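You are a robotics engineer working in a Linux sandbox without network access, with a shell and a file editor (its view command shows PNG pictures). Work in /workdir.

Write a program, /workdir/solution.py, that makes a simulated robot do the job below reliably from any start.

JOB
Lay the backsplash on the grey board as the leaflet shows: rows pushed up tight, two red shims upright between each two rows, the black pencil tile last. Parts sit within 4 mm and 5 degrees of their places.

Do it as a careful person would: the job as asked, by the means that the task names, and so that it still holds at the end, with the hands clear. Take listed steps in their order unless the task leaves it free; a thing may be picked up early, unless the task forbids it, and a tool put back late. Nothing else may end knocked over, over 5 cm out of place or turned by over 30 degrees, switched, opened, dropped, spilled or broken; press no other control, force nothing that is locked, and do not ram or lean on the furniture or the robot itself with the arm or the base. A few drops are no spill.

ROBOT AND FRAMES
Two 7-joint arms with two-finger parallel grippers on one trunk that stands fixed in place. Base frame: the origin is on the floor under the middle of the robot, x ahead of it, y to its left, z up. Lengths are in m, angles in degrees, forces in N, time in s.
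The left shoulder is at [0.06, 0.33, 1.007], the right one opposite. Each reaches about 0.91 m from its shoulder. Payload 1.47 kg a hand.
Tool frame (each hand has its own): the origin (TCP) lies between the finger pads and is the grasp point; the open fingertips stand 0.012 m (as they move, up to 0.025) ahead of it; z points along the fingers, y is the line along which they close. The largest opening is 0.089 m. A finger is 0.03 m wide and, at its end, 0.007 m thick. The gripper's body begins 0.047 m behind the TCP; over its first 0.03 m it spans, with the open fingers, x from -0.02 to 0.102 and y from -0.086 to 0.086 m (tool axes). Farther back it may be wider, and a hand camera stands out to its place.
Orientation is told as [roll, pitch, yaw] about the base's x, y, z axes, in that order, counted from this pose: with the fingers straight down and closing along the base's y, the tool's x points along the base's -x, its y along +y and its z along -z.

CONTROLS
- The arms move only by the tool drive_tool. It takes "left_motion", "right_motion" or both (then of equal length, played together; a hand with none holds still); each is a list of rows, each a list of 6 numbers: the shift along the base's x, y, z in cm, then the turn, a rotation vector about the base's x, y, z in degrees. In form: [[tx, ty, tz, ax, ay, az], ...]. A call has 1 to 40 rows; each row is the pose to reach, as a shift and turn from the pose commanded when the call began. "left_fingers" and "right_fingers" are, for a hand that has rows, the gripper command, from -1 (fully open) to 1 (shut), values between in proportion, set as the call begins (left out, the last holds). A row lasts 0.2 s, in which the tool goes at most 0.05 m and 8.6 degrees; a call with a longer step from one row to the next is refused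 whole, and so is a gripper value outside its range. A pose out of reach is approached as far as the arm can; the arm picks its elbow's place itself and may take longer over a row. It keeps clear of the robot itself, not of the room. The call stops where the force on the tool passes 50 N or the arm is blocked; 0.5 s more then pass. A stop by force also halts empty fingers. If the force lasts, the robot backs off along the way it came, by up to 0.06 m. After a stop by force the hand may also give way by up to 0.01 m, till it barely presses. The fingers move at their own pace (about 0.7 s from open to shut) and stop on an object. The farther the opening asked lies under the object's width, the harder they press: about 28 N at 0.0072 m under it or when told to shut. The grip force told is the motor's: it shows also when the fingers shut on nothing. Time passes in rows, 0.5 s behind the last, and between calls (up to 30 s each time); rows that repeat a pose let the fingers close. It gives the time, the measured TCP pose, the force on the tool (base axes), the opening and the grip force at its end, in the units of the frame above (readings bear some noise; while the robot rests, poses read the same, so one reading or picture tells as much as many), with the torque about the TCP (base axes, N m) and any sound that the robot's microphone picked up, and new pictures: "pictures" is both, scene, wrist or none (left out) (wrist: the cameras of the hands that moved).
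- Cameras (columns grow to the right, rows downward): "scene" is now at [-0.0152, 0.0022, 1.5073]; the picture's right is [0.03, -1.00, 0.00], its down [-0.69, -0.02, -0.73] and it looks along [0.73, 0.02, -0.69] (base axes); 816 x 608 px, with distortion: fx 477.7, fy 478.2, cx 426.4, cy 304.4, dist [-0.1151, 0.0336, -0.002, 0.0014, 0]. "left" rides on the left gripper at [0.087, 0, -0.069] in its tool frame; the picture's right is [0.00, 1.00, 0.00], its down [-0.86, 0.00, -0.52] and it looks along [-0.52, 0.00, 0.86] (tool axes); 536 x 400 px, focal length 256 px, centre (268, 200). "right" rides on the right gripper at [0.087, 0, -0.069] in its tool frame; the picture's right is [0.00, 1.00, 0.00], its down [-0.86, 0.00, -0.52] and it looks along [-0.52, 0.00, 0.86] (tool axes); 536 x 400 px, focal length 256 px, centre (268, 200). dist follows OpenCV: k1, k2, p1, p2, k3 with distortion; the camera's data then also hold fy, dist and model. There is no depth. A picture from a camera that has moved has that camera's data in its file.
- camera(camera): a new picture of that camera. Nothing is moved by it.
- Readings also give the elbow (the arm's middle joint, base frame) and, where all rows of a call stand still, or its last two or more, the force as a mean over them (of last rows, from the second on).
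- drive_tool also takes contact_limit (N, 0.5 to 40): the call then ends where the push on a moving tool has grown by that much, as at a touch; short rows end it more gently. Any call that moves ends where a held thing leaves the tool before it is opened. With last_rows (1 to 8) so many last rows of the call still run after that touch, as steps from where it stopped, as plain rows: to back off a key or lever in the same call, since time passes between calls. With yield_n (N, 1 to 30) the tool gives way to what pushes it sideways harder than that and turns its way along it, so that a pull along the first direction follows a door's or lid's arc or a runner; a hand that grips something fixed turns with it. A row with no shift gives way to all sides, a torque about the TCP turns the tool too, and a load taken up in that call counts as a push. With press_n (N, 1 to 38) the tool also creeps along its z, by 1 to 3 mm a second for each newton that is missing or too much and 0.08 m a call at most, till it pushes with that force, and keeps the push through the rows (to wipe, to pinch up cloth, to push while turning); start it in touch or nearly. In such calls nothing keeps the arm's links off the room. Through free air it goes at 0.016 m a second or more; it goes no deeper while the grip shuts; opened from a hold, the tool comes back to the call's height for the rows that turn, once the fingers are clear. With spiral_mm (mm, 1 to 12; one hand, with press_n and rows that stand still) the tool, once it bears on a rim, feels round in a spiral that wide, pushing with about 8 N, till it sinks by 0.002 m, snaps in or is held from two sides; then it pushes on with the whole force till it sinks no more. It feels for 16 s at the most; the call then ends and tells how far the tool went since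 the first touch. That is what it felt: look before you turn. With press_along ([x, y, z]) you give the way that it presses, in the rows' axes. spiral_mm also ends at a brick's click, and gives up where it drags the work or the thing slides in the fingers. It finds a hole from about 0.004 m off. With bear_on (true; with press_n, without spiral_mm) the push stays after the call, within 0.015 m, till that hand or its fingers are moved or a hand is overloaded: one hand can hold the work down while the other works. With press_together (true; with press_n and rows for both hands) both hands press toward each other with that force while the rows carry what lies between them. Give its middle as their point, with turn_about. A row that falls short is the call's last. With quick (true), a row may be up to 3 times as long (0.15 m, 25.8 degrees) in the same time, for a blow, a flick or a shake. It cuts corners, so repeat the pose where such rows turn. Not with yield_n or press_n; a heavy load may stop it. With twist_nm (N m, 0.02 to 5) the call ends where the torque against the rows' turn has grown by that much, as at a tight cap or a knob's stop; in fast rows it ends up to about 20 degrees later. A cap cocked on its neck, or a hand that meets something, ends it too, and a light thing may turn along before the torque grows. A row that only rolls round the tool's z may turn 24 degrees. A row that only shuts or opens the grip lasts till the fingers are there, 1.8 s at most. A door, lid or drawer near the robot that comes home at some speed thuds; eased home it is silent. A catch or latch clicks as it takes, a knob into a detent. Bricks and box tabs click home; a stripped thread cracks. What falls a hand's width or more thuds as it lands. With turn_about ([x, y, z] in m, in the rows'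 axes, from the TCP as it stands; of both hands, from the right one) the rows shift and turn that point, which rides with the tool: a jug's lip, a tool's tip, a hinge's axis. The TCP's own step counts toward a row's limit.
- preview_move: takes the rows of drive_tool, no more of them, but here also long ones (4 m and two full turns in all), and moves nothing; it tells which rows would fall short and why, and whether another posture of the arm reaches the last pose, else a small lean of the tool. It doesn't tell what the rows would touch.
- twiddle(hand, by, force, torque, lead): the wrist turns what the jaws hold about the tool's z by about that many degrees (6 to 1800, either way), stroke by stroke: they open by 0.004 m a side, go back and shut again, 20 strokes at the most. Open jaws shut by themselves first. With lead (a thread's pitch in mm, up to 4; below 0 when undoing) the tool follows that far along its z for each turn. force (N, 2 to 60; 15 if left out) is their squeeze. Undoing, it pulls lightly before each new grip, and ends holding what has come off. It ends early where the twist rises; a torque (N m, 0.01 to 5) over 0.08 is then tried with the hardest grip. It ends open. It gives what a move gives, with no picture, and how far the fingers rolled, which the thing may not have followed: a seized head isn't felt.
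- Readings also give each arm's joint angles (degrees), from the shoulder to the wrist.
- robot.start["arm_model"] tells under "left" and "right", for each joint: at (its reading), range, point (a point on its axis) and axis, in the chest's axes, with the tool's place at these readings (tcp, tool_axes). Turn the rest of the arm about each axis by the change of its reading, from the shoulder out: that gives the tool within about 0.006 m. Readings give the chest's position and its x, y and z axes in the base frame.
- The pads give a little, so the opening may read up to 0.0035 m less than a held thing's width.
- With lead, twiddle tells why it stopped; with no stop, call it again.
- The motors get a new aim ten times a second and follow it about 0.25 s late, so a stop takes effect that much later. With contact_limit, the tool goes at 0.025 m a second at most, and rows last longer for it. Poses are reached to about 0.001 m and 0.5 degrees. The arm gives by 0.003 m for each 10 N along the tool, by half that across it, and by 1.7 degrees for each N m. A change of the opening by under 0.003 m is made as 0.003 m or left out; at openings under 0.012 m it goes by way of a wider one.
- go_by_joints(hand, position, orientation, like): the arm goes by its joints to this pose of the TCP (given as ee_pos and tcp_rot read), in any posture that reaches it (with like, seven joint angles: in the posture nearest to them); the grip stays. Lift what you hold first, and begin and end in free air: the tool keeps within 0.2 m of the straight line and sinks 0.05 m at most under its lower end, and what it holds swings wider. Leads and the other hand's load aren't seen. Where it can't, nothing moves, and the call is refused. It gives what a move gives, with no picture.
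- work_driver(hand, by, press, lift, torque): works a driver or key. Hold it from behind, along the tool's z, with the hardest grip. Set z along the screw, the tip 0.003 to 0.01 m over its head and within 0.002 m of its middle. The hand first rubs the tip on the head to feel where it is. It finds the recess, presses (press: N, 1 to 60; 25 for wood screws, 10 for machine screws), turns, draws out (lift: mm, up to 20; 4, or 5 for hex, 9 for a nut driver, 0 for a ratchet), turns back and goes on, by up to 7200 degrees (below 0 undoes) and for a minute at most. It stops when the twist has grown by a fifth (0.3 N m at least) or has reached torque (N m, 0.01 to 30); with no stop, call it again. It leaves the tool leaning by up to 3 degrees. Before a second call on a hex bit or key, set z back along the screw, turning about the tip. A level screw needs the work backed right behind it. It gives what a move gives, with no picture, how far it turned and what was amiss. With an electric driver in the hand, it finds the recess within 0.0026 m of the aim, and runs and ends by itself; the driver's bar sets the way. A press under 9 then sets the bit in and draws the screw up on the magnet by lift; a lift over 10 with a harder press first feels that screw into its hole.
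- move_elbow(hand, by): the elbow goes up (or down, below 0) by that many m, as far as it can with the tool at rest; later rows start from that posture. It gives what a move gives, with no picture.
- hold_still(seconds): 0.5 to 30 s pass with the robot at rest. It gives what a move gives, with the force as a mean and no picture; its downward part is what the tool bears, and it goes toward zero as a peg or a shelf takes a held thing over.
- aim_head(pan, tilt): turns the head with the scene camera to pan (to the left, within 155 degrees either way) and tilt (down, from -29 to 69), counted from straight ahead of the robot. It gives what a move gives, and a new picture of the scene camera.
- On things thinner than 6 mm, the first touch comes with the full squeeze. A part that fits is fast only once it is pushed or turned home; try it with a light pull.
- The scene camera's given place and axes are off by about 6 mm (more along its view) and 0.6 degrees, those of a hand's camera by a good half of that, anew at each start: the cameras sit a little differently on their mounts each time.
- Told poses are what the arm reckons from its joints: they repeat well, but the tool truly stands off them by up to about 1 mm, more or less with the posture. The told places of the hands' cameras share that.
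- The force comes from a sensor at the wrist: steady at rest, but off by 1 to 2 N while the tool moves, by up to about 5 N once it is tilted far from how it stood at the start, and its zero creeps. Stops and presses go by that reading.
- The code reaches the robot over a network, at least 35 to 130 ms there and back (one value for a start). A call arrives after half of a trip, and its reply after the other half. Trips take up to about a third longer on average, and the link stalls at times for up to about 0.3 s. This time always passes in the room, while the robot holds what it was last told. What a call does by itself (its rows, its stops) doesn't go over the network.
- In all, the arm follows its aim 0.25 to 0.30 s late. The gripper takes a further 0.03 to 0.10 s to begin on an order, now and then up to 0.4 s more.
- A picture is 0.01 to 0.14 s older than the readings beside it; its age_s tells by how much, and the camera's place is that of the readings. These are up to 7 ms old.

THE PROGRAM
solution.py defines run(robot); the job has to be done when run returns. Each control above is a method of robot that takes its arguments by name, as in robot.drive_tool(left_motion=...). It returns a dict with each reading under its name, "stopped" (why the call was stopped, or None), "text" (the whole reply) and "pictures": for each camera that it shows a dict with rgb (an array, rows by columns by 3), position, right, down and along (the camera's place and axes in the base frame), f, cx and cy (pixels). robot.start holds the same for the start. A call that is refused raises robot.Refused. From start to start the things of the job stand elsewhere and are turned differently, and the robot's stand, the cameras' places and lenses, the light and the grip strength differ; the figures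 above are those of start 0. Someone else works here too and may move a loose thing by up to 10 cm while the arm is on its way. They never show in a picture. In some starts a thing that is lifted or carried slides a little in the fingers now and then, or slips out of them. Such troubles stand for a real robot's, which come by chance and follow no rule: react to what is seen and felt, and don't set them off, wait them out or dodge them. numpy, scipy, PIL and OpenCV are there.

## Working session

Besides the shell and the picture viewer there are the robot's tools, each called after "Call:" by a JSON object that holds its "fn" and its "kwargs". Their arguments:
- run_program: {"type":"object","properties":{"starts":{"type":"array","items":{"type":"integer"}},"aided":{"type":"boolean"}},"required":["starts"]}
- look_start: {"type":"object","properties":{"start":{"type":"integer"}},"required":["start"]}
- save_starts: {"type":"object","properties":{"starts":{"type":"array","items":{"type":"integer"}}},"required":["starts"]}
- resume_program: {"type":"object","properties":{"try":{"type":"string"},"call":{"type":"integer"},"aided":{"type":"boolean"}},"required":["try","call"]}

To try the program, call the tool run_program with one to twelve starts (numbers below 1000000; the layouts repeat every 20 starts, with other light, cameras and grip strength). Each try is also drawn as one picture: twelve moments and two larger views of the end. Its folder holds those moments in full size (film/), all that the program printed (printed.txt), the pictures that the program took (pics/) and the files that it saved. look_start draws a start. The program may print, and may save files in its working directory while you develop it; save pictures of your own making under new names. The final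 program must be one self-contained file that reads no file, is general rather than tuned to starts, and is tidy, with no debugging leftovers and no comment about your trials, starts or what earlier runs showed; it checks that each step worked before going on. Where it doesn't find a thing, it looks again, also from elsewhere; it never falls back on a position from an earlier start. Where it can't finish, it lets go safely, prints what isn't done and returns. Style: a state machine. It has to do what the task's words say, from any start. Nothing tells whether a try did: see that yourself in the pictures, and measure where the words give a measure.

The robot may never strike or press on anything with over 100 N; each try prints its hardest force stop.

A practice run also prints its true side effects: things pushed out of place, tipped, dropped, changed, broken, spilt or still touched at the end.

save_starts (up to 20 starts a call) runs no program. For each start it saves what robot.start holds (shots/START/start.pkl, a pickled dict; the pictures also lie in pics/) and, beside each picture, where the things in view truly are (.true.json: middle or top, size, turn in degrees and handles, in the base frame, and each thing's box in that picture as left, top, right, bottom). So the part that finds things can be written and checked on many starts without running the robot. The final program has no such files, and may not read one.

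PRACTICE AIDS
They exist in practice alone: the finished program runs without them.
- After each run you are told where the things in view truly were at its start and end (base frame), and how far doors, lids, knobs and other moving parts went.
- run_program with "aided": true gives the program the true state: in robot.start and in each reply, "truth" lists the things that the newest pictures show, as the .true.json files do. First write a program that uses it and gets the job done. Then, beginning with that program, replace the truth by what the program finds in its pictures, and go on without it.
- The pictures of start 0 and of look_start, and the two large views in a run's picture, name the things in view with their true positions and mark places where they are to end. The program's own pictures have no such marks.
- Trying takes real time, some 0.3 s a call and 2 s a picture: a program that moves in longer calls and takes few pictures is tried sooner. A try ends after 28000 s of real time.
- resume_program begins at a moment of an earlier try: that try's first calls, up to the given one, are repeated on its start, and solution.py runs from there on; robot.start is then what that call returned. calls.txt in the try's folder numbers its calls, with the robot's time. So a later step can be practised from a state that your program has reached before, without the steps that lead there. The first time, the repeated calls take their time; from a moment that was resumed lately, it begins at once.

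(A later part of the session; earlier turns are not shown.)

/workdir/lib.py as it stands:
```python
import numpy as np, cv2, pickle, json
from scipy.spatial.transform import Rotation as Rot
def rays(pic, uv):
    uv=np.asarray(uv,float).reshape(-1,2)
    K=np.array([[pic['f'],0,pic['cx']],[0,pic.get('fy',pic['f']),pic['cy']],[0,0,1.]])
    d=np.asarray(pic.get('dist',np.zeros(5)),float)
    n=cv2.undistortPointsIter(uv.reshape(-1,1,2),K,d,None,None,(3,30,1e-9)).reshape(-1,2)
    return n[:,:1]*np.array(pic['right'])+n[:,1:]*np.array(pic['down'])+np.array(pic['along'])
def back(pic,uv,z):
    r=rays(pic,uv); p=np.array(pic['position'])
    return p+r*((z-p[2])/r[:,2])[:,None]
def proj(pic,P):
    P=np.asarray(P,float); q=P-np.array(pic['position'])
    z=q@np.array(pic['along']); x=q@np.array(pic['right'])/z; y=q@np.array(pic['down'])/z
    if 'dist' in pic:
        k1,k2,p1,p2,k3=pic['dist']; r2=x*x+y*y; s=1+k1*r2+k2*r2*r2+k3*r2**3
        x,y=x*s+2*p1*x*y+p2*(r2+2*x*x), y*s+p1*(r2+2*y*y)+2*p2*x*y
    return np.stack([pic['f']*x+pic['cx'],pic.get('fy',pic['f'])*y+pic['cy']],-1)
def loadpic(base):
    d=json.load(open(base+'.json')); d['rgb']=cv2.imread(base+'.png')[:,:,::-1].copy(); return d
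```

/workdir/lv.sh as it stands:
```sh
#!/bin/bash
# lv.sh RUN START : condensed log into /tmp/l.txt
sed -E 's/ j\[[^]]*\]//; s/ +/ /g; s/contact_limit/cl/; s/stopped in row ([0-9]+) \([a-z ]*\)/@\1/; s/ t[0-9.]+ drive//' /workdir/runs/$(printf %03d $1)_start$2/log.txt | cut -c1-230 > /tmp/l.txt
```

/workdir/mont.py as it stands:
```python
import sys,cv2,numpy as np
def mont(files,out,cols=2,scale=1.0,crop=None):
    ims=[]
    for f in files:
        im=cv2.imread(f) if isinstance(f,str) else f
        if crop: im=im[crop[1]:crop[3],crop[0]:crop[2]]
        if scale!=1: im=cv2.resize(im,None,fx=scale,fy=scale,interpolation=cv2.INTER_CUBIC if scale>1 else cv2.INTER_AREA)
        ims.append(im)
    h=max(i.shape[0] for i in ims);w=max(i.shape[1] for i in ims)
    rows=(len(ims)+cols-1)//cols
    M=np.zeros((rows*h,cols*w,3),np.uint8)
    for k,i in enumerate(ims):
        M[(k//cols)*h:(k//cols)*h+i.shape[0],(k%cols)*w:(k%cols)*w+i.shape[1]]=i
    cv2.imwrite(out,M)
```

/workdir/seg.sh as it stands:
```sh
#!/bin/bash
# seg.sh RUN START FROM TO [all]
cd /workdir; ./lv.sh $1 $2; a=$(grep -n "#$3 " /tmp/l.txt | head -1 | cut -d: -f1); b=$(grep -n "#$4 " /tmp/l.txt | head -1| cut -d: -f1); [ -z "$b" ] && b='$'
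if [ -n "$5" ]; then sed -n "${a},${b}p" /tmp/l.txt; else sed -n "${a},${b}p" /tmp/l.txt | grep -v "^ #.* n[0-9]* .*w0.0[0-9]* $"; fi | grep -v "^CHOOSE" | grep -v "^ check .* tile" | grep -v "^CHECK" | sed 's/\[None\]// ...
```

```bash
cd /workdir && sed -n 295,520p src/e_job.py
```

```text
    def step_in(self, row):
        """Within a row: lay the tiles, narrow the gap, set the shims, push the tiles up tight, and check it all."""
        tiles = [slot for slot in row if slot.kind is not SHIM]
        if not all(slot.part for slot in tiles):
            return self.choose_part([slot for slot in tiles if not slot.part])
        due = [slot for slot in tiles if slot.pushed_to != self.bench.aim(slot) and self.bench.open_behind(slot)]
        ends = [slot for slot in due if slot.backed]
        shims = [slot for slot in row if not slot.part]
        if shims and not ends:
            return self.choose_part(shims)
        if due:
            self.slot = min(ends or due, key=lambda slot: self.pusher(slot)[0] is not self.arm)
            return State.PUSH
        return None if all(slot.checked for slot in row) else State.CHECK

    def choose_part(self, empty):
        """Take the easiest part for one of some empty slots, those at the ends of the row first."""
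        options = []
        for slot in empty:
            grips = [(self.best_grip(part, slot), part) for part in self.bench.loose if part.kind is slot.kind]
            grip, part = min((pair for pair in grips if pair[0]), key=lambda pair: pair[0].cost, default=(None, None))
            if grip:
                options.append(((not slot.at_end, grip.room < LEAST_ROOM, grip.arm is not self.arm), slot, part, grip))
        if not options:
            print(f"No {empty[0].kind.name} is in sight and in reach.")
            return State.FINISH
        _, self.slot, self.part, self.plan = min(options, key=lambda option: option[0])
        return State.APPROACH

    def strain(self, arm, *poses):
        """How awkward some poses are for an arm; infinite if one is out of reach or the hand has no room there."""
        if not all(arm.reaches(pose) and self.bench.hand_is_clear(pose) for pose in poses):
            return np.inf
        return 0.1 * (poses[0][4] + abs(poses[0][5])) + 100 * max(0.0, max(map(arm.stretch, poses)) - EASY_STRETCH)

    def easiest(self, poses, arms):
        """The arm and the pose that go together with the least strain."""
        arm, pose = min(product(arms, poses), key=lambda option: self.strain(*option) + option[0].stretch(option[1]))
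        if self.strain(arm, pose) == np.inf:
            raise Setback("a place is out of reach")
        return arm, pose

    def grips(self, part, slot):
        """Ways to take a part across its width: the frames of the fingertips, each with the room that they have."""
        farthest = max(part.half[0] - (0.02 if slot else 0.0), 0.0)
        for way, offset in product(np.arange(0, 180, part.kind.turn), GRIP_OFFSETS):
            if abs(offset) <= farthest:
                axes = part.axes @ spin(way)
                tips = Frame(part.origin + axes @ (offset, 0, part.half[2] - part.kind.depth), axes)
                yield tips, self.bench.room(part, tips)

    def best_grip(self, part, slot):
        """The best way for either arm to take a part such that it also reaches the slot, if any, or None."""
        board, options = self.bench.board, []
        goal = self.bench.target(slot, slot.slack).origin if slot else part.origin
        for (tips, room), arm, tilt in product(self.grips(part, slot), self.arms, TILTS):
            tips = Frame(tips.origin, tips.axes @ spin(arm.handy(tips.yaw) - tips.yaw))
            poses, turned = [pose_on(tips, part.kind.size[1], tilt)], board.yaw - 90 * arm.sign
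            if slot:
                poses.append(pose_at(goal + spin(turned - tips.yaw) @ (poses[0][:3] - part.origin), turned, tilt))
            cost = (self.strain(arm, *poses) + 100 * (room < LEAST_ROOM) + 500 * (AMPLE_ROOM - room)
                    + 100 * abs(tips.inward(part.origin)[0]) + 0.02 * abs(tips.yaw)
                    + 10 * np.linalg.norm(part.origin - goal) + 20 * max(0.0, -arm.sign * board.inward(part.origin)[1]))
            if cost < np.inf:
                options.append(Grip(cost, arm, tips, poses[0], room))
        return min(options, key=lambda grip: grip.cost, default=None)

    # -- fetching a part

    def take(self, arm):
        """Give the bench to one arm."""
        for other in self.arms:
            if other is not arm or other.drift > 100:
                other.rest()
        self.arm = arm

    def hover(self, pose, opening, look=False):
        """Bring the empty hand above a pose, passing over all that stands on the bench."""
        arm, clear = self.arm, self.bench.board.origin[2] + CARRY_HEIGHT
        above = at_height(pose, max(clear + hang(0.018, pose[4]), pose[2] + 0.05))
        if arm.pose[2] < clear + hang(0.018, arm.pose[4]) - 0.004:
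            arm.glide(at_height(arm.pose, clear + hang(0.018, arm.pose[4])))
        return arm.glide(above, opening=opening, look=look)

    def facing(self, shim):
        """The pose in which the fingers stand at a shim's two edges and the camera sees its face."""
        heading = self.arm.handy(shim.yaw + 90)
        poses = [at_height(pose_at(shim.origin, heading, tilt), shim.top - SHIM.depth + hang(0.04, tilt))
                 for tilt in TILTS]
        return self.easiest(poses, [self.arm])[1]

    def approach(self):
        """Look at the chosen part from close by, for it may have been moved since it was last seen."""
        bench, arm, part = self.bench, self.plan.arm, self.part
        self.take(arm)
        if part.kind is SHIM:
            view = self.hover(self.facing(part), 0.056, look=True)
            seen = refine([view], part, UNTURNED, above=part.top - SHIM.depth)
        else:
            view = self.hover(self.plan.pose, min(part.kind.size[1] + 0.03, WIDEST), look=True)
            seen = refine([view], part)
        if seen.match < min(0.75 * part.match, 0.7) or not seen.match:
            seen = part
            if not bench.confirmed(part):
                raise Setback(f"the {part.kind.name} is not where it was")
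        bench.loose.remove(part)
        for index, other in enumerate(bench.loose):
            if other.kind in TILES and other.distance(seen.origin) < 0.1:
                near = refine([view], other, (0.003, 0.003, 0, 0, 0, 2), 0.004)
                bench.loose[index] = near if near.match > 0.85 else other
        bench.loose.append(seen)
        self.part, self.plan = seen, self.best_grip(seen, self.slot)
        if not self.plan or self.plan.arm is not arm:
            return State.CHOOSE
        return State.GRIP if self.plan.room >= LEAST_ROOM or part.kind is SHIM else State.FREE

    def free(self):
        """Draw a part that lies too close to its neighbours to where the fingers fit beside it."""
        bench, part, options = self.bench, self.part, []
        least = min(bench.clearance(part.footprint, part).min() - 0.001, 0.003)
        nearest = min(bench.board.inward(part.origin)[0], 0.0)
        bench.loose.remove(part)
        for angle in np.arange(0, 360, 15):
            for length in np.arange(0.008, 0.065, 0.007):
                moved = replace(part, origin=part.origin + spin(part.yaw + angle)[:, 0] * length)
                if bench.clearance(moved.footprint).min() < least or bench.board.inward(moved.origin)[0] < nearest:
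                    break
                room = max(room for _, room in self.grips(moved, self.slot))
                options.append((min(room, LEAST_ROOM + 0.005) - length / 20, room, moved))
        _, room, moved = max(options, key=lambda option: option[0], default=(0, 0, None))
        if room < LEAST_ROOM or abs(part.axes[2, 2]) < 0.95:
            bench.loose.append(part)
            return self.make_room()
        self.drag(part, moved.origin - part.origin)
        bench.loose.append(moved)
        self.part, self.plan = moved, self.best_grip(moved, self.slot)
        return State.APPROACH if self.plan else State.CHOOSE

    def make_room(self):
        """Clear away the nearest loose part beside one that is hemmed in; failing that, try the grip as it is."""
        footprint = self.part.footprint
        for other in sorted(self.bench.loose, key=lambda other: other.distance(footprint).min()):
            if other is not self.part and other.distance(footprint).min() < AMPLE_ROOM + 0.007:
                plan = self.best_grip(other, None)
                if plan and plan.room >= LEAST_ROOM:
                    self.slot, self.part, self.plan = None, other, plan
                    return State.APPROACH
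        return State.GRIP

    def drag(self, part, shift):
        """Press the fingertips lightly on a part's top, where they have room, and draw it along."""
        opening, poses = max(part.half[1] / 2, 0.007), []
        span = opening + 2 * FINGER_THICKNESS
        sole = lattice(np.linspace(-0.5, 0.5, 7) * FINGER_WIDTH, np.linspace(-0.5, 0.5, 5) * span)
        spots = [Frame(part.outward(part.half * (a, b, 1)), spin(self.arm.handy(wrap(part.yaw, 90) + turn)))
                 for a, b, turn in product((0, -0.5, 0.5), (0, -0.5, 0.5), (0, 90))]
        spot = max(spots, key=lambda spot: min(0.002, *(self.bench.clearance(spot.outward(sole) + way).min()
                                                        for way in (0, shift))))
        for tilt in TILTS:
            pose = pose_at(np.zeros(3), spot.yaw, tilt)
            corner = frame_of(pose).outward((-FINGER_WIDTH / 2 * (tilt > 0), 0, fingertip(opening)))
            poses.append(shifted(pose, spot.origin - corner))
        arm, pose = self.easiest(poses, self.arms)
        self.take(arm)
        self.hover(pose, opening)
        arm.glide(raised(pose, 0.015))
        if not arm.feel(raised(pose, -0.008), step=0.0015) or arm.pose[2] > pose[2] + 0.006:
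            raise Setback(f"the {part.kind.name} was not felt")
        goal = shifted(arm.pose, shift * (1 + 0.001 / np.linalg.norm(shift)))
        arm.creep(arm.pose, goal, goal, step=0.0015, press_n=5, press_along=[0, 0, -1])
        arm.glide(raised(arm.pose, 0.015))

    def grip(self):
        plan, part = self.plan, self.part
        self.bench.failed_grips.append(plan.tips)
        self.close_on(part, plan.pose, part.kind.size[1] + max(plan.room, LEAST_ROOM) - FINGER_THICKNESS)
        self.bench.failed_grips.pop()
        return State.CARRY if self.slot else State.PARK

    def close_on(self, part, pose, opening):
        """Feel the open fingers down beside a part and shut them; beside a flat shim they go right to the floor."""
        arm, normal = self.arm, part.axes[:, 2]
        rise = max(thing.top for thing in self.bench.things if thing.distance(pose[:3]) < 0.055) - part.top
        above = shifted(pose, normal * (part.kind.depth + max(rise, 0) + 0.004))
        arm.glide(at_height(above, max(arm.pose[2], above[2])), above, opening=opening)
        deepest, step = (shifted(pose, -0.005 * normal), 0.001) if part.kind is FLAT_SHIM else (pose, 0.0025)
        touched = arm.feel(deepest, deepest, step=step, limit=4.0)
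        if touched and (arm.pose - pose)[:3] @ normal > 0.4 * part.kind.depth:
            raise Setback(f"the fingers met something beside the {part.kind.name}")
        arm.set_fingers(0.0)
        if not arm.holds(part.kind.size[1]):
            raise Setback(f"the fingers missed the {part.kind.name}")
        self.held = Part(arm.tool.inward(part.origin) * (1, 0, 1), arm.tool.axes.T @ part.axes, part.kind)
        self.bench.loose.remove(part)

    # -- laying it

    def pose_for(self, origin, pitch=0.0, heading=None):
        """The pose that brings the held part's middle to a point, pitched so far, and by default along the rows."""
        heading = self.bench.board.yaw - 90 * self.arm.sign if heading is None else heading
        tilt = np.degrees(np.arctan2(self.held.axes[0, 2], -self.held.axes[2, 2])) + pitch
        pose = pose_at(np.zeros(3), heading, tilt)
        return shifted(pose, origin - frame_of(pose).outward(self.held.origin))

    def bring(self, *waypoints):
        """Lift the held part and carry it along some waypoints."""
        arm = self.arm
        z = max(waypoints[-1][2], arm.pose[2] + 0.04)
        arm.glide(*(at_height(pose, z) for pose in (arm.pose, *waypoints)))
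        self.assure_hold()

    def assure_hold(self):
        if not self.arm.holds(self.held.kind.size[1]):
            raise Setback(f"the {self.held.kind.name} has left the fingers")

    def let_go(self):
        self.arm.set_fingers(0.026 if self.held.kind is SHIM else self.arm.opening + 0.0045)
        self.held = None

    def carry(self):
        """Carry the part round the laid rows to above its slot."""
        slot, board = self.slot, self.bench.board
        above = self.pose_for(self.bench.target(slot, slot.slack).origin + CARRY_HEIGHT * UP)
        (u, v, _), far = board.inward(self.arm.pose[:3]), board.inward(above[:3])[0]
        if slot.kind is PENCIL:
            v = np.sign(v) * max(abs(v), PENCIL.size[0] / 2 + BOARD.size[1] / 2 + BATTEN_WIDTH)
```

```bash
cd /workdir && cat src/c_arm.py; cat src/d_bench.py
```

```text
# ------------------------------------------------------------------------------------------------------- arms
# A pose is (x, y, z, heading, tilt, roll).  The heading points from the fingers to the hand camera.  The tilt leans
# the hand away from that side, about the line along which the fingers close, and the roll leans it along that line.

WIDEST = 0.0889
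FINGER_WIDTH, FINGER_THICKNESS = 0.031, 0.007
EASY_STRETCH, LONGEST_STRETCH = 0.615, 0.651          # from the shoulder to the wrist
ELBOW_UP, WRIST_BACK = [-20, -45, 0, 145, 0, 80, -20], [0, 45, 0, 135, 0, -70, 0]          # joint angles


class Setback(Exception):
    """A step went otherwise than planned; the job looks at the bench anew."""


def pose_at(point, heading, tilt=0.0, roll=0.0):
    return np.append(point, (heading, tilt, roll))


def shifted(pose, by):
    return pose + pose_at(by, 0)


def raised(pose, by):
    return shifted(pose, by * UP)


def at_height(pose, z):
    return raised(pose, z - pose[2])


def tool_frame(position, orientation):
    return Frame(np.array(position, float),
                 Rotation.from_euler("xyz", orientation, degrees=True).as_matrix() * (-1, 1, -1))


def frame_of(pose):
    return tool_frame(pose[:3], (pose[5], pose[4], pose[3] + 180))


def pose_of(tool):
    roll, tilt, yaw = Rotation.from_matrix(tool.axes * (-1, 1, -1)).as_euler("xyz", degrees=True)
    return pose_at(tool.origin, wrap(yaw - 180, 360), tilt, roll)


def fingertip(opening):
    """How far the fingertips stand ahead of the grasp point."""
    return np.interp(opening, (0, 0.004, 0.018, 0.031, 0.05, 0.067, 0.089),
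                     (0.0245, 0.0251, 0.0257, 0.0251, 0.0231, 0.0198, 0.0127))


def hang(opening, tilt):
    """How far the lowest corner of the fingers lies under the grasp point."""
    return fingertip(opening) * np.cos(np.radians(tilt)) + FINGER_WIDTH / 2 * abs(np.sin(np.radians(tilt)))


def pose_on(tips, opening, tilt):
    """The pose that has the lowest corner of the fingers in the plane of a frame, heading along its first axis."""
    return pose_of(Frame(tips.outward(hang(opening, tilt) * UP), tips.axes @ frame_of(pose_at(UP, 0, tilt)).axes))


class Arm:
    """One arm with its gripper and camera.  It keeps track of the pose that the motors were last told."""

    def __init__(self, robot, side):
        self.robot, self.side = robot, side
        self.sign = 1 if side == "left" else -1
        self.shoulder = np.array([0.06, 0.33 * self.sign, 1.007])
        self.rest_pose = pose_at((0.30, 0.42 * self.sign, 1.02), 0)
        self.reply = robot.start
        self.pose, self.told = pose_of(self.tool), self.tool
        self.mount, self.grey = np.zeros(6), None

    def reading(self, name):
        return np.array(self.reply[f"{self.side}_{name}"], float)

    @property
    def tool(self):
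        return tool_frame(self.reading("ee_pos"), self.reading("tcp_rot"))

    @property
    def opening(self):
        return float(self.reading("grip_width"))

    @property
    def drift(self):
        """How far the shoulder's joints are off their middles; they drift as the arm picks its elbow's place."""
        return abs(self.reading("joint angles")[[0, 2]]).max()

    @property
    def bent_back(self):
        """Whether the wrist has passed through the straight, from where only a move by the joints brings it back."""
        return self.reading("joint angles")[5] < 0

    def holds(self, width):
        """Whether the shut fingers have stopped on a thing of this width."""
        return abs(self.opening - width + 0.0005) < 0.0025

    def handy(self, heading):
        """Of a heading and its opposite, the one that suits the wrist."""
        return wrap(heading + 20 * self.sign, 180) - 20 * self.sign

    def stretch(self, pose):
        """The distance from the shoulder to the wrist joint when the tool is a little above a pose."""
        axis = frame_of(pose).axes[:, 2]
        flange = pose[:3] + 0.04 * UP - 0.247 * axis - self.shoulder
        across = flange - (flange @ axis) * axis
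        return np.linalg.norm(flange - 0.076 * across / np.linalg.norm(across))

    def reaches(self, pose):
        """Whether a pose is in reach; a hand that leans far back needs more distance from the shoulder."""
        return np.interp(pose[4], (28, 65), (0.15, 0.235)) < self.stretch(pose) < LONGEST_STRETCH

    def go(self, pose, posture):
        """Go by the joints to a pose, in the posture nearest to the given one; if refused, ask from nearer by."""
        for _ in range(4):
            try:
                self.reply = self.robot.go_by_joints(hand=self.side, position=pose[:3].tolist(), like=posture,
                                                     orientation=[pose[5], pose[4], wrap(pose[3] + 180, 360)])
            except self.robot.Refused:
                self.glide(raised(self.pose + (pose - self.pose) * (0.25, 0.25, 0, 0.25, 0, 0), 0.03))
            else:
                self.pose, self.told = pose, frame_of(pose)
                self.arrived()
                return
        self.glide(pose)

    def home(self):
        self.go(self.rest_pose, ELBOW_UP)

    def arrived(self):
        """Whether the tool is at the pose that it was told; if not, the record goes on from where it is."""
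        aim, tool = frame_of(self.pose), self.tool
        if np.linalg.norm(tool.origin - aim.origin) < 0.008 and abs(tool.axes - aim.axes).max() < 0.07:
            return True
        self.pose, self.told = pose_of(tool), tool
        return False

    def rest(self):
        """Leave the bench free for the other arm and for the head camera, and undo an awkward posture."""
        if not np.allclose(self.pose, self.rest_pose):
            clear = at_height(self.pose, max(self.pose[2], 0.89 if self.bent_back else 0.85))
            self.glide(*([clear] if self.bent_back else [clear, self.rest_pose]))
            if self.bent_back or self.drift > 40:
                self.home()

    def drive(self, poses, opening=None, look=False, **options):
        """Play one row for each pose; tells why the arm was stopped, if it was."""
        if opening is not None:
            options[f"{self.side}_fingers"] = float(np.clip(1 - 2 * opening / WIDEST, -1, 1))
        while poses:
            count = 1
            while count < min(len(poses), 40) and abs(poses[count][3] - self.pose[3]) < 150:
                count += 1
            batch, poses = poses[:count], poses[count:]
            options[f"{self.side}_motion"] = [
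                np.append((tool.origin - self.told.origin) * 100,
                          Rotation.from_matrix(tool.axes @ self.told.axes.T).as_rotvec(degrees=True)).tolist()
                for tool in map(frame_of, batch)]
            self.reply = self.robot.drive_tool(pictures="wrist" if look and not poses else "none", **options)
            self.follow(batch, bearing="press_n" in options)
            stopped, arrived = self.reply["stopped"], self.arrived()
            if "left the tool" in (stopped or ""):
                raise Setback(f"a part slipped from the {self.side} hand")
            if stopped:
                return stopped
            if not arrived:
                raise Setback(f"the {self.side} arm fell short of its aim")
        return None

    def follow(self, batch, bearing):
        """Bring the record of the told pose up to date after a call."""
        tool, self.pose, path = self.tool, batch[-1], np.array([self.pose] + batch)
        if self.reply["stopped"]:
            path = np.concatenate([np.linspace(a, b, 20) for a, b in zip(path, path[1:])])
            misses = wrap(path - pose_of(tool), 360) * np.repeat((1, 0.002), 3)
            self.pose = path[np.linalg.norm(misses, axis=1).argmin()]
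        if bearing:
            self.pose = at_height(self.pose, tool.origin[2])
        self.told = frame_of(self.pose)
        if not bearing and np.linalg.norm(self.reading("ft_force")) < 3.5:
            error = tool.origin - self.told.origin
            self.told = Frame(self.told.origin + error * np.where(abs(error) > 0.0015, 1, 0.2), self.told.axes)
            if Rotation.from_matrix(tool.axes @ self.told.axes.T).magnitude() > np.radians(0.9):
                self.told.axes = tool.axes

    def glide(self, *waypoints, opening=None, look=False):
        """Move through free air, easing in and out of each waypoint."""
        poses, start = [], self.pose
        for goal in waypoints:
            change = goal - start
            count = int(np.ceil(max(np.linalg.norm(change[:3]) / 0.028, np.linalg.norm(change[3:]) / 5.2)))
            shares = np.linspace(0, 1, count + (count == 1) + 1)[1:]
            poses += [start + change * s * s * (3 - 2 * s) for s in shares]
            start = goal
        stopped = self.drive(poses + [start], opening, look)
        if stopped:
            raise Setback(f"the {self.side} arm was stopped: {stopped}")
        return self.view() if look else None

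    def creep(self, *waypoints, step=0.001, **options):
        """Move slowly along straight lines; tells why the arm was stopped, if it was."""
        poses, start = [], self.pose
        for goal in waypoints:
            change = goal - start
            count = int(np.ceil(max(np.linalg.norm(change[:3]) / step, np.linalg.norm(change[3:]) / 0.7, 1)))
            poses += list(np.linspace(start, goal, count + 1)[1:])
            start = goal
        return self.drive(poses, **options)

    def feel(self, *waypoints, step=0.001, limit=3.0):
        """Creep until something is touched; tells whether it was."""
        return bool(self.creep(*waypoints, step=step, contact_limit=limit))

    def set_fingers(self, opening):
        self.drive([self.pose] * 4, opening)

    def view(self):
        """The hand camera's picture in the last reply, with the fingers masked."""
        gap, tip = self.opening / 2 - 0.001, fingertip(self.opening)
        blocks = ((0.0165, 0.0135, -0.03, tip + 0.001), (0.020, 0.024, -0.04, -0.008), (0.020, 0.035, -0.05, -0.028))
        hidden = [self.tool.outward([(x, sign * y, z) for x in (-half, half) for y in (gap, gap + thick) for z in zs])
                  for sign in (-1, 1) for half, thick, *zs in blocks]
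        return View(self.reply["pictures"][self.side], self.mount, self.grey, hidden)

# ------------------------------------------------------------------------------------------------------ bench

FINGER_GAP = 0.011            # a row is laid this far from the one before it, which leaves room for a finger
SHIM_PLAY = 0.003             # a shim goes into a gap this much wider than itself, where it cannot topple
SPAN_U, SPAN_V = (-0.07, 0.36), (-0.62, 0.62)
LEAST_ROOM, AMPLE_ROOM = FINGER_THICKNESS + 0.0035, FINGER_THICKNESS + 0.011
# The corners of the hand camera and of the gripper's body, in the tool's frame.
HAND_CORNERS = np.array([(x, sign * y, z) for sign in (-1, 1) for x, y, z in
                         ((0.105, 0.03, -0.045), (0.115, 0.03, -0.09), (0.02, 0.08, -0.047), (-0.02, 0.08, -0.047))])


@dataclass(eq=False)
class Slot:
    """A part's place in the pattern.  The part is first set down slack farther from the near batten."""
    kind: Kind
    row: int
    u: float
    v: float
    slack: float
    part: Part = None
    pushed_to: float = None
    checked: bool = False
    corrections: int = 0

    @property
    def at_end(self):
        return abs(self.v) + self.kind.size[0] / 2 > SHIM_V

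    @property
    def backed(self):
        """Whether something stops the part when it is pushed: the batten, a shim or, for the pencil, the last row."""
        return self.row == 0 or self.at_end

    def fill(self, part, pushed_to=None):
        self.part, self.pushed_to, self.checked = part, pushed_to, False

    def __str__(self):
        return f"{self.kind.name} of row {self.row + 1} at {self.v * 1000:+.0f} mm"


def pattern():
    """The slots row by row, in the order of the work; the pencil tile makes a row of its own."""
    rows = []
    for row, tiles in enumerate(ROWS):
        near = row * PITCH
        slots = [Slot(kind, row, near + FULL[1] / 2, v, FINGER_GAP - JOINT * (row > 0)) for kind, v in tiles]
        if row:
            slots += [Slot(SHIM, row, near - JOINT / 2, v, SHIM_PLAY / 2) for v in (SHIM_V, -SHIM_V)]
        rows.append(slots)
    far = len(ROWS) * PITCH - JOINT
    return rows + [[Slot(PENCIL, len(ROWS), far + PENCIL.size[1] / 2, 0.0, FINGER_GAP)]]


class Bench:
    """What is known of the bench: the board, the racks, the loose parts, the filled slots and the failed grips."""

    def __init__(self, board):
        self.board = board
        self.rows = pattern()
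        self.slots = [slot for row in self.rows for slot in row]
        self.loose, self.racks = [], {}
        self.found, self.doubted, self.failed_grips = [], [], []

    # -- what stands where

    @property
    def table(self):
        return self.board.origin[2] - BOARD.size[2]

    @property
    def parts(self):
        return self.loose + [slot.part for slot in self.slots if slot.part]

    def block(self, u, v, length, width, height):
        """A fixed thing that stands on the table."""
        middle = self.board.outward((u, v, height / 2 - BOARD.size[2]))
        return Part(middle, self.board.axes, Kind("fixture", None, (length, width, height), None))

    @property
    def things(self):
        """The table, the board with its battens, the racks and the parts."""
        (length, width, height), wide = BOARD.size, BATTEN_WIDTH
        battens = [self.block((length - wide) / 2, sign * (width + wide) / 2, length + wide, wide,
                              height + BATTEN_HEIGHT) for sign in (-1, 1)]
        battens.append(self.block(-wide / 2, 0, wide, width, height + BATTEN_HEIGHT))
        flats = [self.block(0, 0, 2.0, 2.0, 0), self.block(length / 2, 0, length, width, height)]
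        return flats + battens + list(self.racks.values()) + self.parts

    def floor(self, point):
        """The height of the highest thing under a point."""
        return max(thing.top for thing in self.things if thing.distance(point) < 0)

    def over_board(self, point):
        return self.block(BOARD.size[0] / 2, 0, *BOARD.size).distance(point) < 0

    def over_rack(self, point):
        return any(rack.distance(point) < 0 for rack in self.racks.values())

    def standing_shim(self, point):
        """A shim that stands along the rows at a point: in a rack, on the board or on the table."""
        floor = self.table + RACK_FLOOR * self.over_rack(point) + BOARD.size[2] * self.over_board(point)
        return Part(point, spin(self.board.yaw + 90), SHIM).resting_on(floor)

    def vacancy(self, near):
        """A point on top of the rack on the side of another point where there is room for a shim, or None."""
        sign = np.sign(self.board.inward(near)[1])
        if sign not in self.racks:
            return None
        points = (self.racks[sign].outward((0, sign * way * (RACK[1] / 2 - 0.02), RACK[2] / 2)) for way in (-1, 0, 1))
        shims = [part for part in self.loose if part.kind.colour == "red" and self.over_rack(part.origin)]
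        return next((point for point in points if all(shim.distance(point) > 0.035 for shim in shims)), None)

    def missing(self):
        """The kinds of which fewer parts are known than the pattern asks for."""
        short = Counter(slot.kind.name for slot in self.slots) - Counter(part.kind.name for part in self.parts)
        return [kind for kind in (*TILES, SHIM) if short[kind.name]]

    def strayed(self, part):
        """Whether a loose part has toppled or rests on another thing; a flat shim waits for room in the rack."""
        if part.kind in TILES or part.kind is FLAT_SHIM and self.vacancy(part.origin) is None:
            return part.top > self.table + part.kind.size[2] + 0.003
        return part.kind is not SHIM or self.over_board(part.origin)

    def confirmed(self, part):
        """Take note of a doubt about a part; tells whether a search has just borne it out after the same doubt."""
        again = any(np.linalg.norm(point - part.origin) < 0.008 for point in self.doubted)
        self.doubted.append(part.origin)
        return again and part in self.found

    def admit(self, part):
        """Take note of a part that was found; if it lies all but in a place that is due, it counts as laid."""
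        row = min(slot.row for slot in self.slots if not slot.part)
        slots = [slot for slot in self.rows[row] if not slot.part and slot.kind is part.kind and self.fits(slot, part)]
        if slots:
            self.place(slots[0], part)
        else:
            self.loose.append(part)
            self.found.append(part)

    def place(self, slot, part):
        """Take note of a part in its slot; a tile is yet to be pushed, unless a later row stands behind it."""
        slot.fill(part, None if slot.kind is SHIM or self.open_behind(slot) else 0.0)

    # -- the pattern

    def target(self, slot, off_u=0.0, off_v=0.0):
        """The slot's part as it is to lie, or off that place by some amount."""
        return Part(self.board.outward((slot.u + off_u, slot.v + off_v, slot.kind.size[2] / 2)),
                    spin(self.board.yaw + 90), slot.kind)

    def error(self, slot, part=None):
        """How far a part, or else the slot's own, is from the slot's place: along u, along v and in yaw."""
        part = part or slot.part
        u, v, _ = self.board.inward(part.origin)
        return u - slot.u, v - slot.v, wrap(part.yaw - self.board.yaw - 90, slot.kind.turn)

    def residue(self, slot):
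        """The error of a laid part, less what a push is still to remove.

        A slight overlap with a neighbour is an error of measurement; with a larger one the part rests on it.
        """
        u, v, yaw = self.error(slot)
        low, high = self.lane(slot)
        within = np.clip(v, min(low - slot.v, 0), max(high - slot.v, 0))
        v = within if abs(v - within) < 0.002 else v
        return np.array([0, v, 0] if slot.pushed_to is None else [u - slot.pushed_to, v, yaw])

    def in_place(self, slot, tolerance):
        """Whether a part is pushed up and within tolerance; the tiles fix the yaw of a shim, so its lean counts."""
        u, v, angle = self.error(slot)
        if slot.kind is SHIM:
            angle = np.degrees(np.arccos(min(slot.part.axes[2, 2], 1)))
        return (slot.kind is SHIM or slot.pushed_to == 0) and all(np.abs([u, v, angle]) <= tolerance)

    def fits(self, slot, part):
        """Whether a part lies on the board so near a slot's place that a push or a shift brings it there."""
        u, v, yaw = self.error(slot, part)
        least = -0.006 if slot.kind is SHIM else 2 * self.aim(slot) - SHIM_PLAY
        return least < u < 0.015 and abs(v) < 0.01 and abs(yaw) < 6 and part.top < self.target(slot).top + 0.002

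    def aim(self, slot):
        """How far short of its place a tile is to be pushed for now: it leaves a gap until its shim is in."""
        waiting = any(other.kind is SHIM and not other.part and abs(other.v - slot.v) < slot.kind.size[0] / 2
                      for other in self.rows[slot.row])
        return SHIM_PLAY if waiting else 0.0

    def open_behind(self, slot):
        return not any(other.part for other in self.slots if other.row > slot.row)

    def lane(self, slot):
        """The range of v within which a slot's tile fits between the battens and its laid neighbours."""
        low, high = -BOARD.size[1] / 2, BOARD.size[1] / 2
        for other in self.rows[slot.row]:
            if other.part and other is not slot and other.kind is not SHIM and slot.kind is not SHIM:
                v = self.board.inward(other.part.origin)[1]
                if other.v > slot.v:
                    high = min(high, v - other.part.half[0])
                else:
                    low = max(low, v + other.part.half[0])
        return low + slot.kind.size[0] / 2, high - slot.kind.size[0] / 2

    # -- room for the hand

    def clearance(self, points, apart_from=None):
        """Distances, seen from above, of some points from all that rises above them; fingers thicken farther up."""
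        distances = [np.ones(points.shape[:-1])]
        for thing in self.things:
            rise = thing.top - points[..., 2]
            if thing is not apart_from and rise.max() > 0.002:
                bulge = np.interp(rise, (0.0076, 0.008, 0.036, 0.045), (0, 0.007, 0.007, 0.016))
                distances.append(np.where(rise > 0.002, thing.distance(points) - bulge, 1))
        return np.min(distances, 0)

    def room(self, part, tips):
        """The free width beside a part, on its worse side, for fingertips that go down to a frame."""
        if any(np.linalg.norm(tips.origin - failed.origin) < 0.006 and abs(tips.axes[:, 1] @ failed.axes[:, 1]) > 0.98
               for failed in self.failed_grips):
            return 0.0
        along, widths = np.linspace(-1, 1, 13) * (FINGER_WIDTH / 2 + 0.002), np.arange(0, AMPLE_ROOM, 0.0005)
        sides = np.array([lattice(along, sign * (part.half[1] + widths)) for sign in (-1, 1)])
        free = self.clearance(tips.outward(sides), part).min((0, 1)) > 0
        return AMPLE_ROOM if free.all() else widths[free.argmin()]

    def hand_is_clear(self, pose):
        """Whether the hand stays above all things, and in front of the leaflet, which leans back behind the board."""
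        corners = frame_of(pose).outward(HAND_CORNERS)
        u, v, h = self.board.inward(corners).T
        if np.any((u > 0.335 + 0.6 * h) & (abs(v) < 0.27)):
            return False
        return h.min() > SHIM.size[2] + 0.005 or self.clearance(corners - 0.005 * UP).min() > 0

    def free_spots(self, kind, yaw, sign, span_v):
        """A part laid at spots on one side of the table: first those with ample room, and of these the nearest."""
        us, vs = np.arange(0.21, kind.size[0] / 2 - 0.011, -0.015), sign * np.arange(*span_v, 0.015)
        spots = [Part(point, spin(yaw), kind).resting_on(self.table)
                 for point in self.board.outward(lattice(us, vs)).reshape(-1, 3)]
        rooms = self.clearance(np.array([spot.footprint for spot in spots])).min((1, 2))
        ways = np.linalg.norm([spot.origin - self.board.outward((0.13, 0, 0)) for spot in spots], axis=1)
        return [spots[k] for k in np.argsort(ways / 50 - np.minimum(rooms, 0.035))]
```

```bash
cd /workdir && grep "check pencil" runs/027_start45/log.txt | tail -3; ./seg.sh 27 34 470 505 all
```

```text
  check pencil tile uvh [217.1   1.2   2.4] rpy [ -7.   -0.4 -89.6] m0.53 err [-4.1  1.2  0.4]
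  check pencil tile uvh [221.1  -0.2   8. ] rpy [ 0.   0.  89.7] m0.84 err [-0.1 -0.2 -0.3]
 #470 l n14 [162.4 109.7 99.1] rot[ 0.3 -0.1 89.5] F[ 0.5 -0.3 0. ] w0.0044 
SET_DOWN [shim of row 4 at +110 mm]
 #471 l n1 [162.6 110. 99.1] rot[ 0.3 -0.1 89.5] F[ 0.6 -0.3 -0.2] w0.0044 
 #472 l n3 [162.2 109.8 66.6] rot[ 0.3 -0.1 89.5] F[ 0.4 -0.3 0.1] w0.0044 
 #473 l n11 [162.7 109.8 50.1] rot[ 0.4 -0.1 89.5] F[ 0.4 -0.7 0.1] w0.0044 cl=3.0 
 #474 l n13 [163.4 109.6 47.6] rot[ 0.3 -0.1 89.5] F[ 0.6 -0.4 0.5] w0.0044 cl=3.0 @8: TOUCH
 #475 l n4 [162.4 110.4 47.6] rot[ 0.3 -0.1 89.5] F[ 0.5 -0.4 0. ] w0.0260 
INSPECT [shim of row 4 at +110 mm]
 #476 l n5 [162.4 110.2 92.1] rot[ 0.3 -0.1 89.5] F[ 0.5 -0.4 -0.1] w0.0260 PIC 
 TRUE tile shim [168.3 110.7 19.3] -90.0 tilt 25
 TRUE white half tile [192.3 110.8 5.3] -90.0 tilt 0
 #477 l n19 [162.2 110.6 96. ] rot[ 0.5 0. 179.9] F[ 0.5 -0.3 0.1] w0.0559 PIC 
 TRUE tile shim [168.3 110.7 19.3] -90.0 tilt 25
 TRUE white half tile [192.3 110.8 5.3] -90.0 tilt 0
 laid shim  [168.9 111.4 18.5] rpy [22.6 0.2 89.1] m0.83 err [ 7.9 1.4 -0.9]
PUSH [white half tile of row 4 at +110 mm]
 #478 l n4 [236.8 110. 78.4] rot[ 0.5 0. 179.9] F[ 0.4 -0.5 0. ] w0.0260 
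 #479 l n3 [237.4 110.2 46.1] rot[ 0.5 0. 179.9] F[ 0.5 -0.5 0.2] w0.0260 
 #480 l n7 [236.6 109.9 27.6] rot[ 0.5 0. 179.9] F[ 0.4 -0.6 0.2] w0.0260 cl=4.0 
 #481 l n24 [226.9 110.4 28.7] rot[ 0.7 0.7 -180. ] F[ 2.7 -0.7 0. ] w0.0260 cl=7.0 @22: TOUCH
 #482 l n5 [236.1 110.1 80.3] rot[ -0.4 -0.5 179.5] F[ 0.4 -0.4 0.1] w0.0260 
 laid white half tile  [188.2 110.2 5. ] rpy [ 0. 0. 90.] m0.90 err [0. 0.2 0. ]
APPROACH [shim of row 4 at -110 mm]
 #483 l n23 [-71.1 510.2 269.2] rot[ -0.4 -0.5 179.6] F[ 0.5 -0.5 0. ] w0.0260 
 #484 r n16 [ 294.1 -351.7 88.7] rot[ 0.3 0.4 179.5] F[-0.5 0.7 -0.5] w0.0564 PIC 
 seen shim  [ 296.3 -351.3 13. ] rpy [ 0. 0. 90.] m0.90 ('right', array([89.9, 0. , 0. ]), 0.018)
GRIP [shim of row 4 at -110 mm]
 #485 r n21 [ 296.2 -350.8 62.1] rot[ 0.5 0.2 -90.7] F[-0.4 0.7 -0.4] w0.0151 
 #486 r n10 [ 296.2 -351. 39.6] rot[ 0.5 0.2 -90.7] F[-0.6 0.8 -0.5] w0.0151 cl=4.0 
 #487 r n4 [ 296.2 -351.1 39.9] rot[ 0.5 0.2 -90.7] F[-0.2 0.8 -0.1] w0.0044 @1: the force on the tool passed its limit at 50 N (the readings are from after the stop)
CARRY [shim of row 4 at -110 mm]
 #488 r n14 [ 161.7 -109. 99.1] rot[ 0.5 0.2 -90.7] F[-0.3 0.5 -0.7] w0.0060 
SET_DOWN [shim of row 4 at -110 mm]
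 #489 r n1 [ 161.9 -109.3 99. ] rot[ 0.4 0.2 -90.7] F[-0.2 0.5 -0.6] w0.0060 
 #490 r n3 [ 162.6 -110. 65.6] rot[ 0.4 0.2 -90.7] F[-0.3 0.6 -0.5] w0.0060 
 #491 r n11 [ 162.8 -109.4 50. ] rot[ 0.4 0.2 -90.7] F[-0.4 0.7 -0.4] w0.0060 cl=3.0 
 #492 r n13 [ 162.3 -109.2 39.6] rot[ 0.4 0.2 -90.7] F[-0.2 0.8 -0.4] w0.0060 cl=3.0 
 SETBACK the shim did not come to rest
RECOVER [shim of row 4 at -110 mm]
PARK [shim of row 4 at -110 mm]
 #493 r n22 [ 135.4 -235.1 99. ] rot[ 0.5 0.5 179.3] F[-0.2 0.9 -0.3] w0.0060 
 #494 r n3 [ 135.3 -234.8 60.8] rot[ 0.5 0.5 179.3] F[-0.3 0.6 -0.1] w0.0060 
 #495 r n27 [ 135.3 -234.6 20.9] rot[ 0.5 0.5 179.3] F[-0.3 1.1 -0.2] w0.0060 cl=3.0 
 SETBACK the shim did not come to rest
RECOVER 
 #496 r n11 [ 135.4 -234.4 14.2] rot[ 0.5 0.5 179.3] F[-0.3 0.9 0.3] w0.0060 cl=3.0 @4: TOUCH
 #497 r n5 [ 135.1 -235. 99.1] rot[ 0.5 0.5 179.3] F[-0.2 0.9 -0.4] w0.0060 
SEEK 
 #498 r n12 [ -68.6 -330.2 269.6] rot[ 0.4 0.2 179.3] F[-0.4 1.1 -0.6] w0.0060 
 #499 camera
 #500 r n16 [ 299.5 -363.5 100.4] rot[ 0.5 28.1 179.3] F[-0.6 1.1 -0.4] w0.0889 PIC 
 #501 r n6 [ 219.2 -278.7 100.3] rot[ -0.3 28.1 179.6] F[-0.3 0.9 -0.3] w0.0889 PIC 
 #502 r n8 [ 218.8 -449.5 100. ] rot[ -0.4 28.1 179.6] F[-0.4 1.1 -0.3] w0.0889 PIC 
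 examined [ 314. -364. -0.] -> ('shim  [ 296.3 -352.1 13. ] rpy [ 1.5 0. 89.8] m0.99', (0.026, 0.0044, 0.04)) | TRUE 
 #503 r n18 [150.3 0.7 129.8] rot[ -0.1 0. 179.6] F[-0.5 0.8 -0.5] w0.0000 PIC 
 TRUE white tile [135.6 -26.4 5.3] -90.0 tilt 0
 #504 r n7 [ 9.4 -0.3 129.6] rot[ -0.3 15.2 179.8] F[-0.7 0.9 -0.3] w0.0000 PIC 
 TRUE green tile [ 25.6 -25.7 5.3] 90.0 tilt 0
 check shim  [ 53.3 110.3 20. ] rpy [ 3.4 -0. 90.8] m0.66 err [1.1 0.3 0.8]
 check shim  [ 52.4 -109.2 20. ] rpy [ 0.8 0. 89.5] m1.00 err [ 0.2 0.8 -0.5]
 check shim  [106.9 110.9 20. ] rpy [ 1.1 -0. 91.1] m0.93 err [0.3 0.9 1.1]
 check shim  [ 107. -109.9 20. ] rpy [ 2. 0. 88.6] m0.73 err [ 0.4 0.1 -1.4]
 check shim  [160.8 109.6 20. ] rpy [ 0.7 -0. 91.6] m1.00 err [-0.2 -0.4 1.6]
APPROACH [shim of row 4 at -110 mm]
 #505 r n18 [ 296.3 -352.3 89.3] rot[ -0.3 0.2 179.6] F[-0.7 1.1 -0.3] w0.0559 PIC 
```

```bash
cd /workdir && cat rp.py && cat src/z_dev.py
```

```text
"""replay helpers: R=Run('runs/008_start2'); R.view(n); R.fits"""
import glob,pickle,json,sys,time
exec(''.join(open(f).read() for f in sorted(glob.glob('/workdir/src/[a-y]_*.py'))))
from lib import loadpic
from mont import mont
np.set_printoptions(precision=4,suppress=True,linewidth=190)
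KINDS={k.name:k for k in TILES+(SHIM,)}
class Run:
    def __init__(s,d):
        if not d.startswith('runs'): a,_,b=d.partition('.'); d=glob.glob(f'/workdir/runs/{int(a):03d}_'+('start'+b if b else '*'))[0]
        s.d=d; s.rec=pickle.load(open(d+'/rec.pkl','rb')); s.fits=s.rec['fits']; s.board=Frame(*s.rec['board'])
        files=[f[:-5] for f in sorted(glob.glob(d+'/pics/*.json'),key=lambda f:int(f.split('/')[-1].split('_')[0])) if 'true' not in f and '/000_' not in f]
        pos=[np.array(json.load(open(f+'.json'))['position']) for f in files]; s.file={}; k=0
        for n,v in s.rec['views'].items():
            j=k
            while j<len(files) and np.linalg.norm(pos[j]-v['pos'])>2e-4: j+=1
            if j<len(files): s.file[n]=files[j]; k=j+1
    def view(s,n):
        v=s.rec['views'][n]; return View(loadpic(s.file[n]),v['mount'],v['grey'],v['hidden'])
    def img(s,n):
        im=cv2.imread(s.file[n]+'.png'); cv2.putText(im,str(n),(5,20),0,0.7,(0,255,255),2); return im
    def part(s,f): return Part(f['origin'],f['axes'],KINDS[f['kind']])
    def pp(s,p): return '%s %s %s m%.2f'%(p.kind.name,(s.board.inward(p.origin)*1000).round(1),Rotation.from_matrix(s.board.axes.T@p.axes).as_euler('xyz',degrees=True).round(1),p.match)
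def draw(v,parts,s=2,above=-9,mask=False):
    im=v.picture['rgb'][...,::-1].copy()
    if mask: im[v.clear<1]=im[v.clear<1]//2+np.array([60,0,60],np.uint8)
    im=cv2.resize(im,None,fx=s,fy=s,interpolation=cv2.INTER_CUBIC)
    for p in parts:
        for q in v.project(p.outward(outline(v,p,above)[0])): cv2.circle(im,tuple((q*s+(s-1)/2).round().astype(int).tolist()),1,(0,255,255),-1)
    return im
if __name__=='__main__':
    R=Run(sys.argv[1]); ns=[int(a) for a in sys.argv[2:]]
    mont([R.img(n) for n in ns],'/workdir/v/a.png',min(3,len(ns)))


# ================================================================================== development logging only
import time as _time, traceback as _tb
np.set_printoptions(precision=4, suppress=True, linewidth=200)
_LOG = open("log.txt", "w")
def _p(*a):
    _LOG.write(" ".join(map(str, a)) + "\n"); _LOG.flush()
_J = []
def _pp(part):
    b = _J[0].bench.board
    e = Rotation.from_matrix(b.axes.T @ part.axes).as_euler("xyz", degrees=True)
    return "%s uvh %s rpy %s m%.2f" % (part.kind.name, (b.inward(part.origin) * 1000).round(1), e.round(1), part.match)
class _Robot:
    def __init__(s, r):
        s._r = r; s.start = r.start; s.Refused = r.Refused; s.n = 0; s.t = 0; s.truth = []
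    def __getattr__(s, name):
        f = getattr(s._r, name)
        def g(**k):
            s.n += 1
            r = f(**k); s.t = r.get("t", s.t)
            side = k.get("hand") or ("left" if "left_motion" in k else "right" if "right_motion" in k else None)
            if side:
                b = _J[0].bench.board if _J[0].bench else Frame(np.zeros(3), np.eye(3))
                _p("   #%d t%.1f %s %s n%d uvh%s rot%s F%s w%.4f j%s %s %s" % (
                    s.n, s.t, name[:5], side[0], len(k.get(side + "_motion", [])), (b.inward(r[side + "_ee_pos"]) * 1000).round(1),
                    np.array(r[side + "_tcp_rot"]).round(1), np.array(r[side + "_ft_force"]).round(1), r[side + "_grip_width"],
                    np.array(r[side + "_joint angles"]).round().astype(int),
                    " ".join("%s=%s" % (a, k[a]) for a in ("contact_limit", "press_n") if a in k) + (" PIC" if r.get("pictures") else ""), (r["stopped"] or "").replace("the force on the tool changed by as much as was asked","TOUCH").split("; the commanded")[0][:150]))
            else:
                _p("   #%d %s" % (s.n, name))
            if r.get("pictures") and r.get("truth"):
                s.truth = r["truth"]["things"] if isinstance(r["truth"], dict) else r["truth"]
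                if side and _J[0].bench:
                    for t in s.truth:
                        if np.linalg.norm(np.array(t["centre"][:2]) - r[side + "_ee_pos"][:2]) < 0.035:
                            _p("        TRUE", t["name"], (b.inward(t["centre"]) * 1000).round(1), t["yaw"], "tilt", t["tilt"])
            return r
        return g
import pickle as _pk
_REC = {"views": {}, "fits": []}
_vinit, _refine = View.__init__, refine
def _vi(self, picture, mount=np.zeros(6), grey=None, hidden=()):
    _vinit(self, picture, mount, grey, hidden)
    self.n = _J[0].robot.n
    _REC["views"][self.n] = dict(pos=np.array(picture["position"]), mount=mount, grey=grey, hidden=hidden, truth=_J[0].robot.truth)
View.__init__ = _vi
def refine(views, part, freedom=FLAT, reach=0.008, above=-np.inf, start=(0,) * 6):
    r = _refine(views, part, freedom, reach, above, start)
    _REC["fits"].append(dict(views=[v.n for v in views], origin=part.origin, axes=part.axes, kind=part.kind.name, freedom=freedom, reach=reach, above=above, out=(r.origin, r.axes, r.match), state=_J[0].now))
    return r
def _truth():
    b = _J[0].bench.board
    return "; ".join("%s %s y%.0f t%.1f" % (t["name"], (b.inward(t["centre"]) * 1000).round(1), t["yaw"], t["tilt"]) for t in _J[0].robot.truth
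                     if _J[0]._near is not None and np.linalg.norm(np.array(t["centre"][:2]) - _J[0]._near[:2]) < 0.045)
def _wrap_state(name):
    f = getattr(Job, name)
    def g(self):
        t0 = _time.process_time(); self.now = name
        _p("%s [%s]" % (name.upper(), self.slot))
        try:
            r = f(self)
        except (Setback, self.robot.Refused) as e:
            _p("  SETBACK", e); _EV.append("%d:%s:%s" % (self.robot.n, name, str(e)[:60])); raise
        if name == "calibrate":
            _p("  board", self.bench.board.origin, self.bench.board.yaw, [a.mount * 1000 for a in self.arms], self.head_mount * 1000)
        if name == "survey":
            for p in self.bench.loose: _p("  loose", _pp(p))
        if name == "approach": _p("  seen", _pp(self.part), self.plan and (self.plan.arm.side, self.plan.pose[3:].round(1), self.plan.room))
        if name in ("inspect", "push") and self.slot.part: _p("  laid", _pp(self.slot.part), "err", (np.array(self.bench.error(self.slot)) * (1000, 1000, 1)).round(1))
        if name == "check":
            for s in self.bench.slots:
                if s.part: _p("  check", _pp(s.part), "err", (np.array(self.bench.error(s)) * (1000, 1000, 1)).round(1))
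        if name in ("free", "shift", "centre", "park", "stand_up", "turn_over") or name == "seek" and r is State.SURVEY: _EV.append("%d:%s" % (self.robot.n, name.upper()))
        dt = _time.process_time() - t0
        if dt > 1.5: _p("  cpu %.1f" % dt)
        return r
    setattr(Job, name, g)
_EV = []
for _s in State:
    if _s is not State.DONE: _wrap_state(_s.name.lower())
_examine = Job.examine
def _ex(self, point, kinds):
    n0 = self.robot.n; known = [(p.origin, p.axes, p.kind.name, p.kind.size) for p in self.bench.parts]
    r = _examine(self, point, kinds); self._near = r.origin if r else point
    _REC.setdefault("examined", []).append(dict(views=[n for n in _REC["views"] if n > n0], point=point, kinds=[k.name for k in kinds], known=known,
        racks={k: (p.origin, p.axes) for k, p in self.bench.racks.items()}, out=r and (r.origin, r.axes, r.kind.name, r.kind.size, r.match)))
    _p("  examined", (self.bench.board.inward(point) * 1000).round(), "->", r and (_pp(r), r.kind.size), "| TRUE", _truth())
    return r
Job.examine = _ex
# test of the recoveries: open the fingers at a random point of some carries
_DROP = dict(DROPS)
_bring = Job.bring
def _br(self, *waypoints):
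    arm, kind = self.arm, self.held.kind
    if self.now == "carry" and self._dropped.get(self.slot, 0) < _DROP.get("times", 1) and self._rng.random() < _DROP.get(kind.colour, _DROP.get("tile", 0)):
        self._dropped[self.slot] = self._dropped.get(self.slot, 0) + 1
        z = max(waypoints[-1][2], arm.pose[2] + 0.04); path = [at_height(p, z) for p in (arm.pose, *waypoints)]
        s = np.cumsum([0] + [np.linalg.norm((b - a)[:3]) + 1e-6 for a, b in zip(path, path[1:])])
        at = lambda d: np.array([np.interp(d, s, c) for c in np.array(path).T])
        d = s[-1] * self._rng.uniform(-0.1, 1.05) if "late" not in _DROP else s[-1] - self._rng.uniform(0, _DROP["late"]); d = min(max(d, 0), s[-1])
        arm.glide(*[p for p, k in zip(path, s) if k < d], at(d))
        step = min(0.02, 6 / (1e-6 + max(np.linalg.norm((at(d + 0.001 * k + 0.001) - at(d + 0.001 * k))[3:]) for k in range(60)) / 0.001))
        arm.drive([at(d + step * k * ("late" not in _DROP)) for k in (1, 2, 3)], opening=arm.opening + 0.02)
        raise Setback("TEST drop of " + kind.name)
    return _bring(self, *waypoints)
Job.bring = _br
_survey = Job.survey
def _sv(self):
    global TO_UPEND
    r = _survey(self)
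    if not hasattr(self, "_flipped"):
        self._flipped = True
        for p in self.bench.loose:
            if p.kind in TILES[3 * ("halves" in _DROP):6] and self._rng.random() < _DROP.get("flip", 0):
                p.kind = p.kind._replace(name="flip me"); TO_UPEND += (p.kind,)
    return r
Job.survey = _sv
def run(robot):
    r = _Robot(robot); j = Job(r); _J.append(j)
    j._dropped = {}; j._rng = np.random.default_rng(int(np.sum(robot.start["pictures"]["scene"]["rgb"], dtype=np.int64)))
    import builtins
    globals()["print"] = lambda *a: None if str(a[0]).startswith("Setback") else builtins.print(*a)
    try:
        j.run()
    except Exception:
        _p(_tb.format_exc()); print(_tb.format_exc())
    if j.bench: _REC["board"] = (j.bench.board.origin, j.bench.board.axes)
    _pk.dump(_REC, open("rec.pkl", "wb"))
    _p("EVENTS", " | ".join(_EV))
    print("calls", r.n, "t", r.t, "setbacks", j.setbacks)
```

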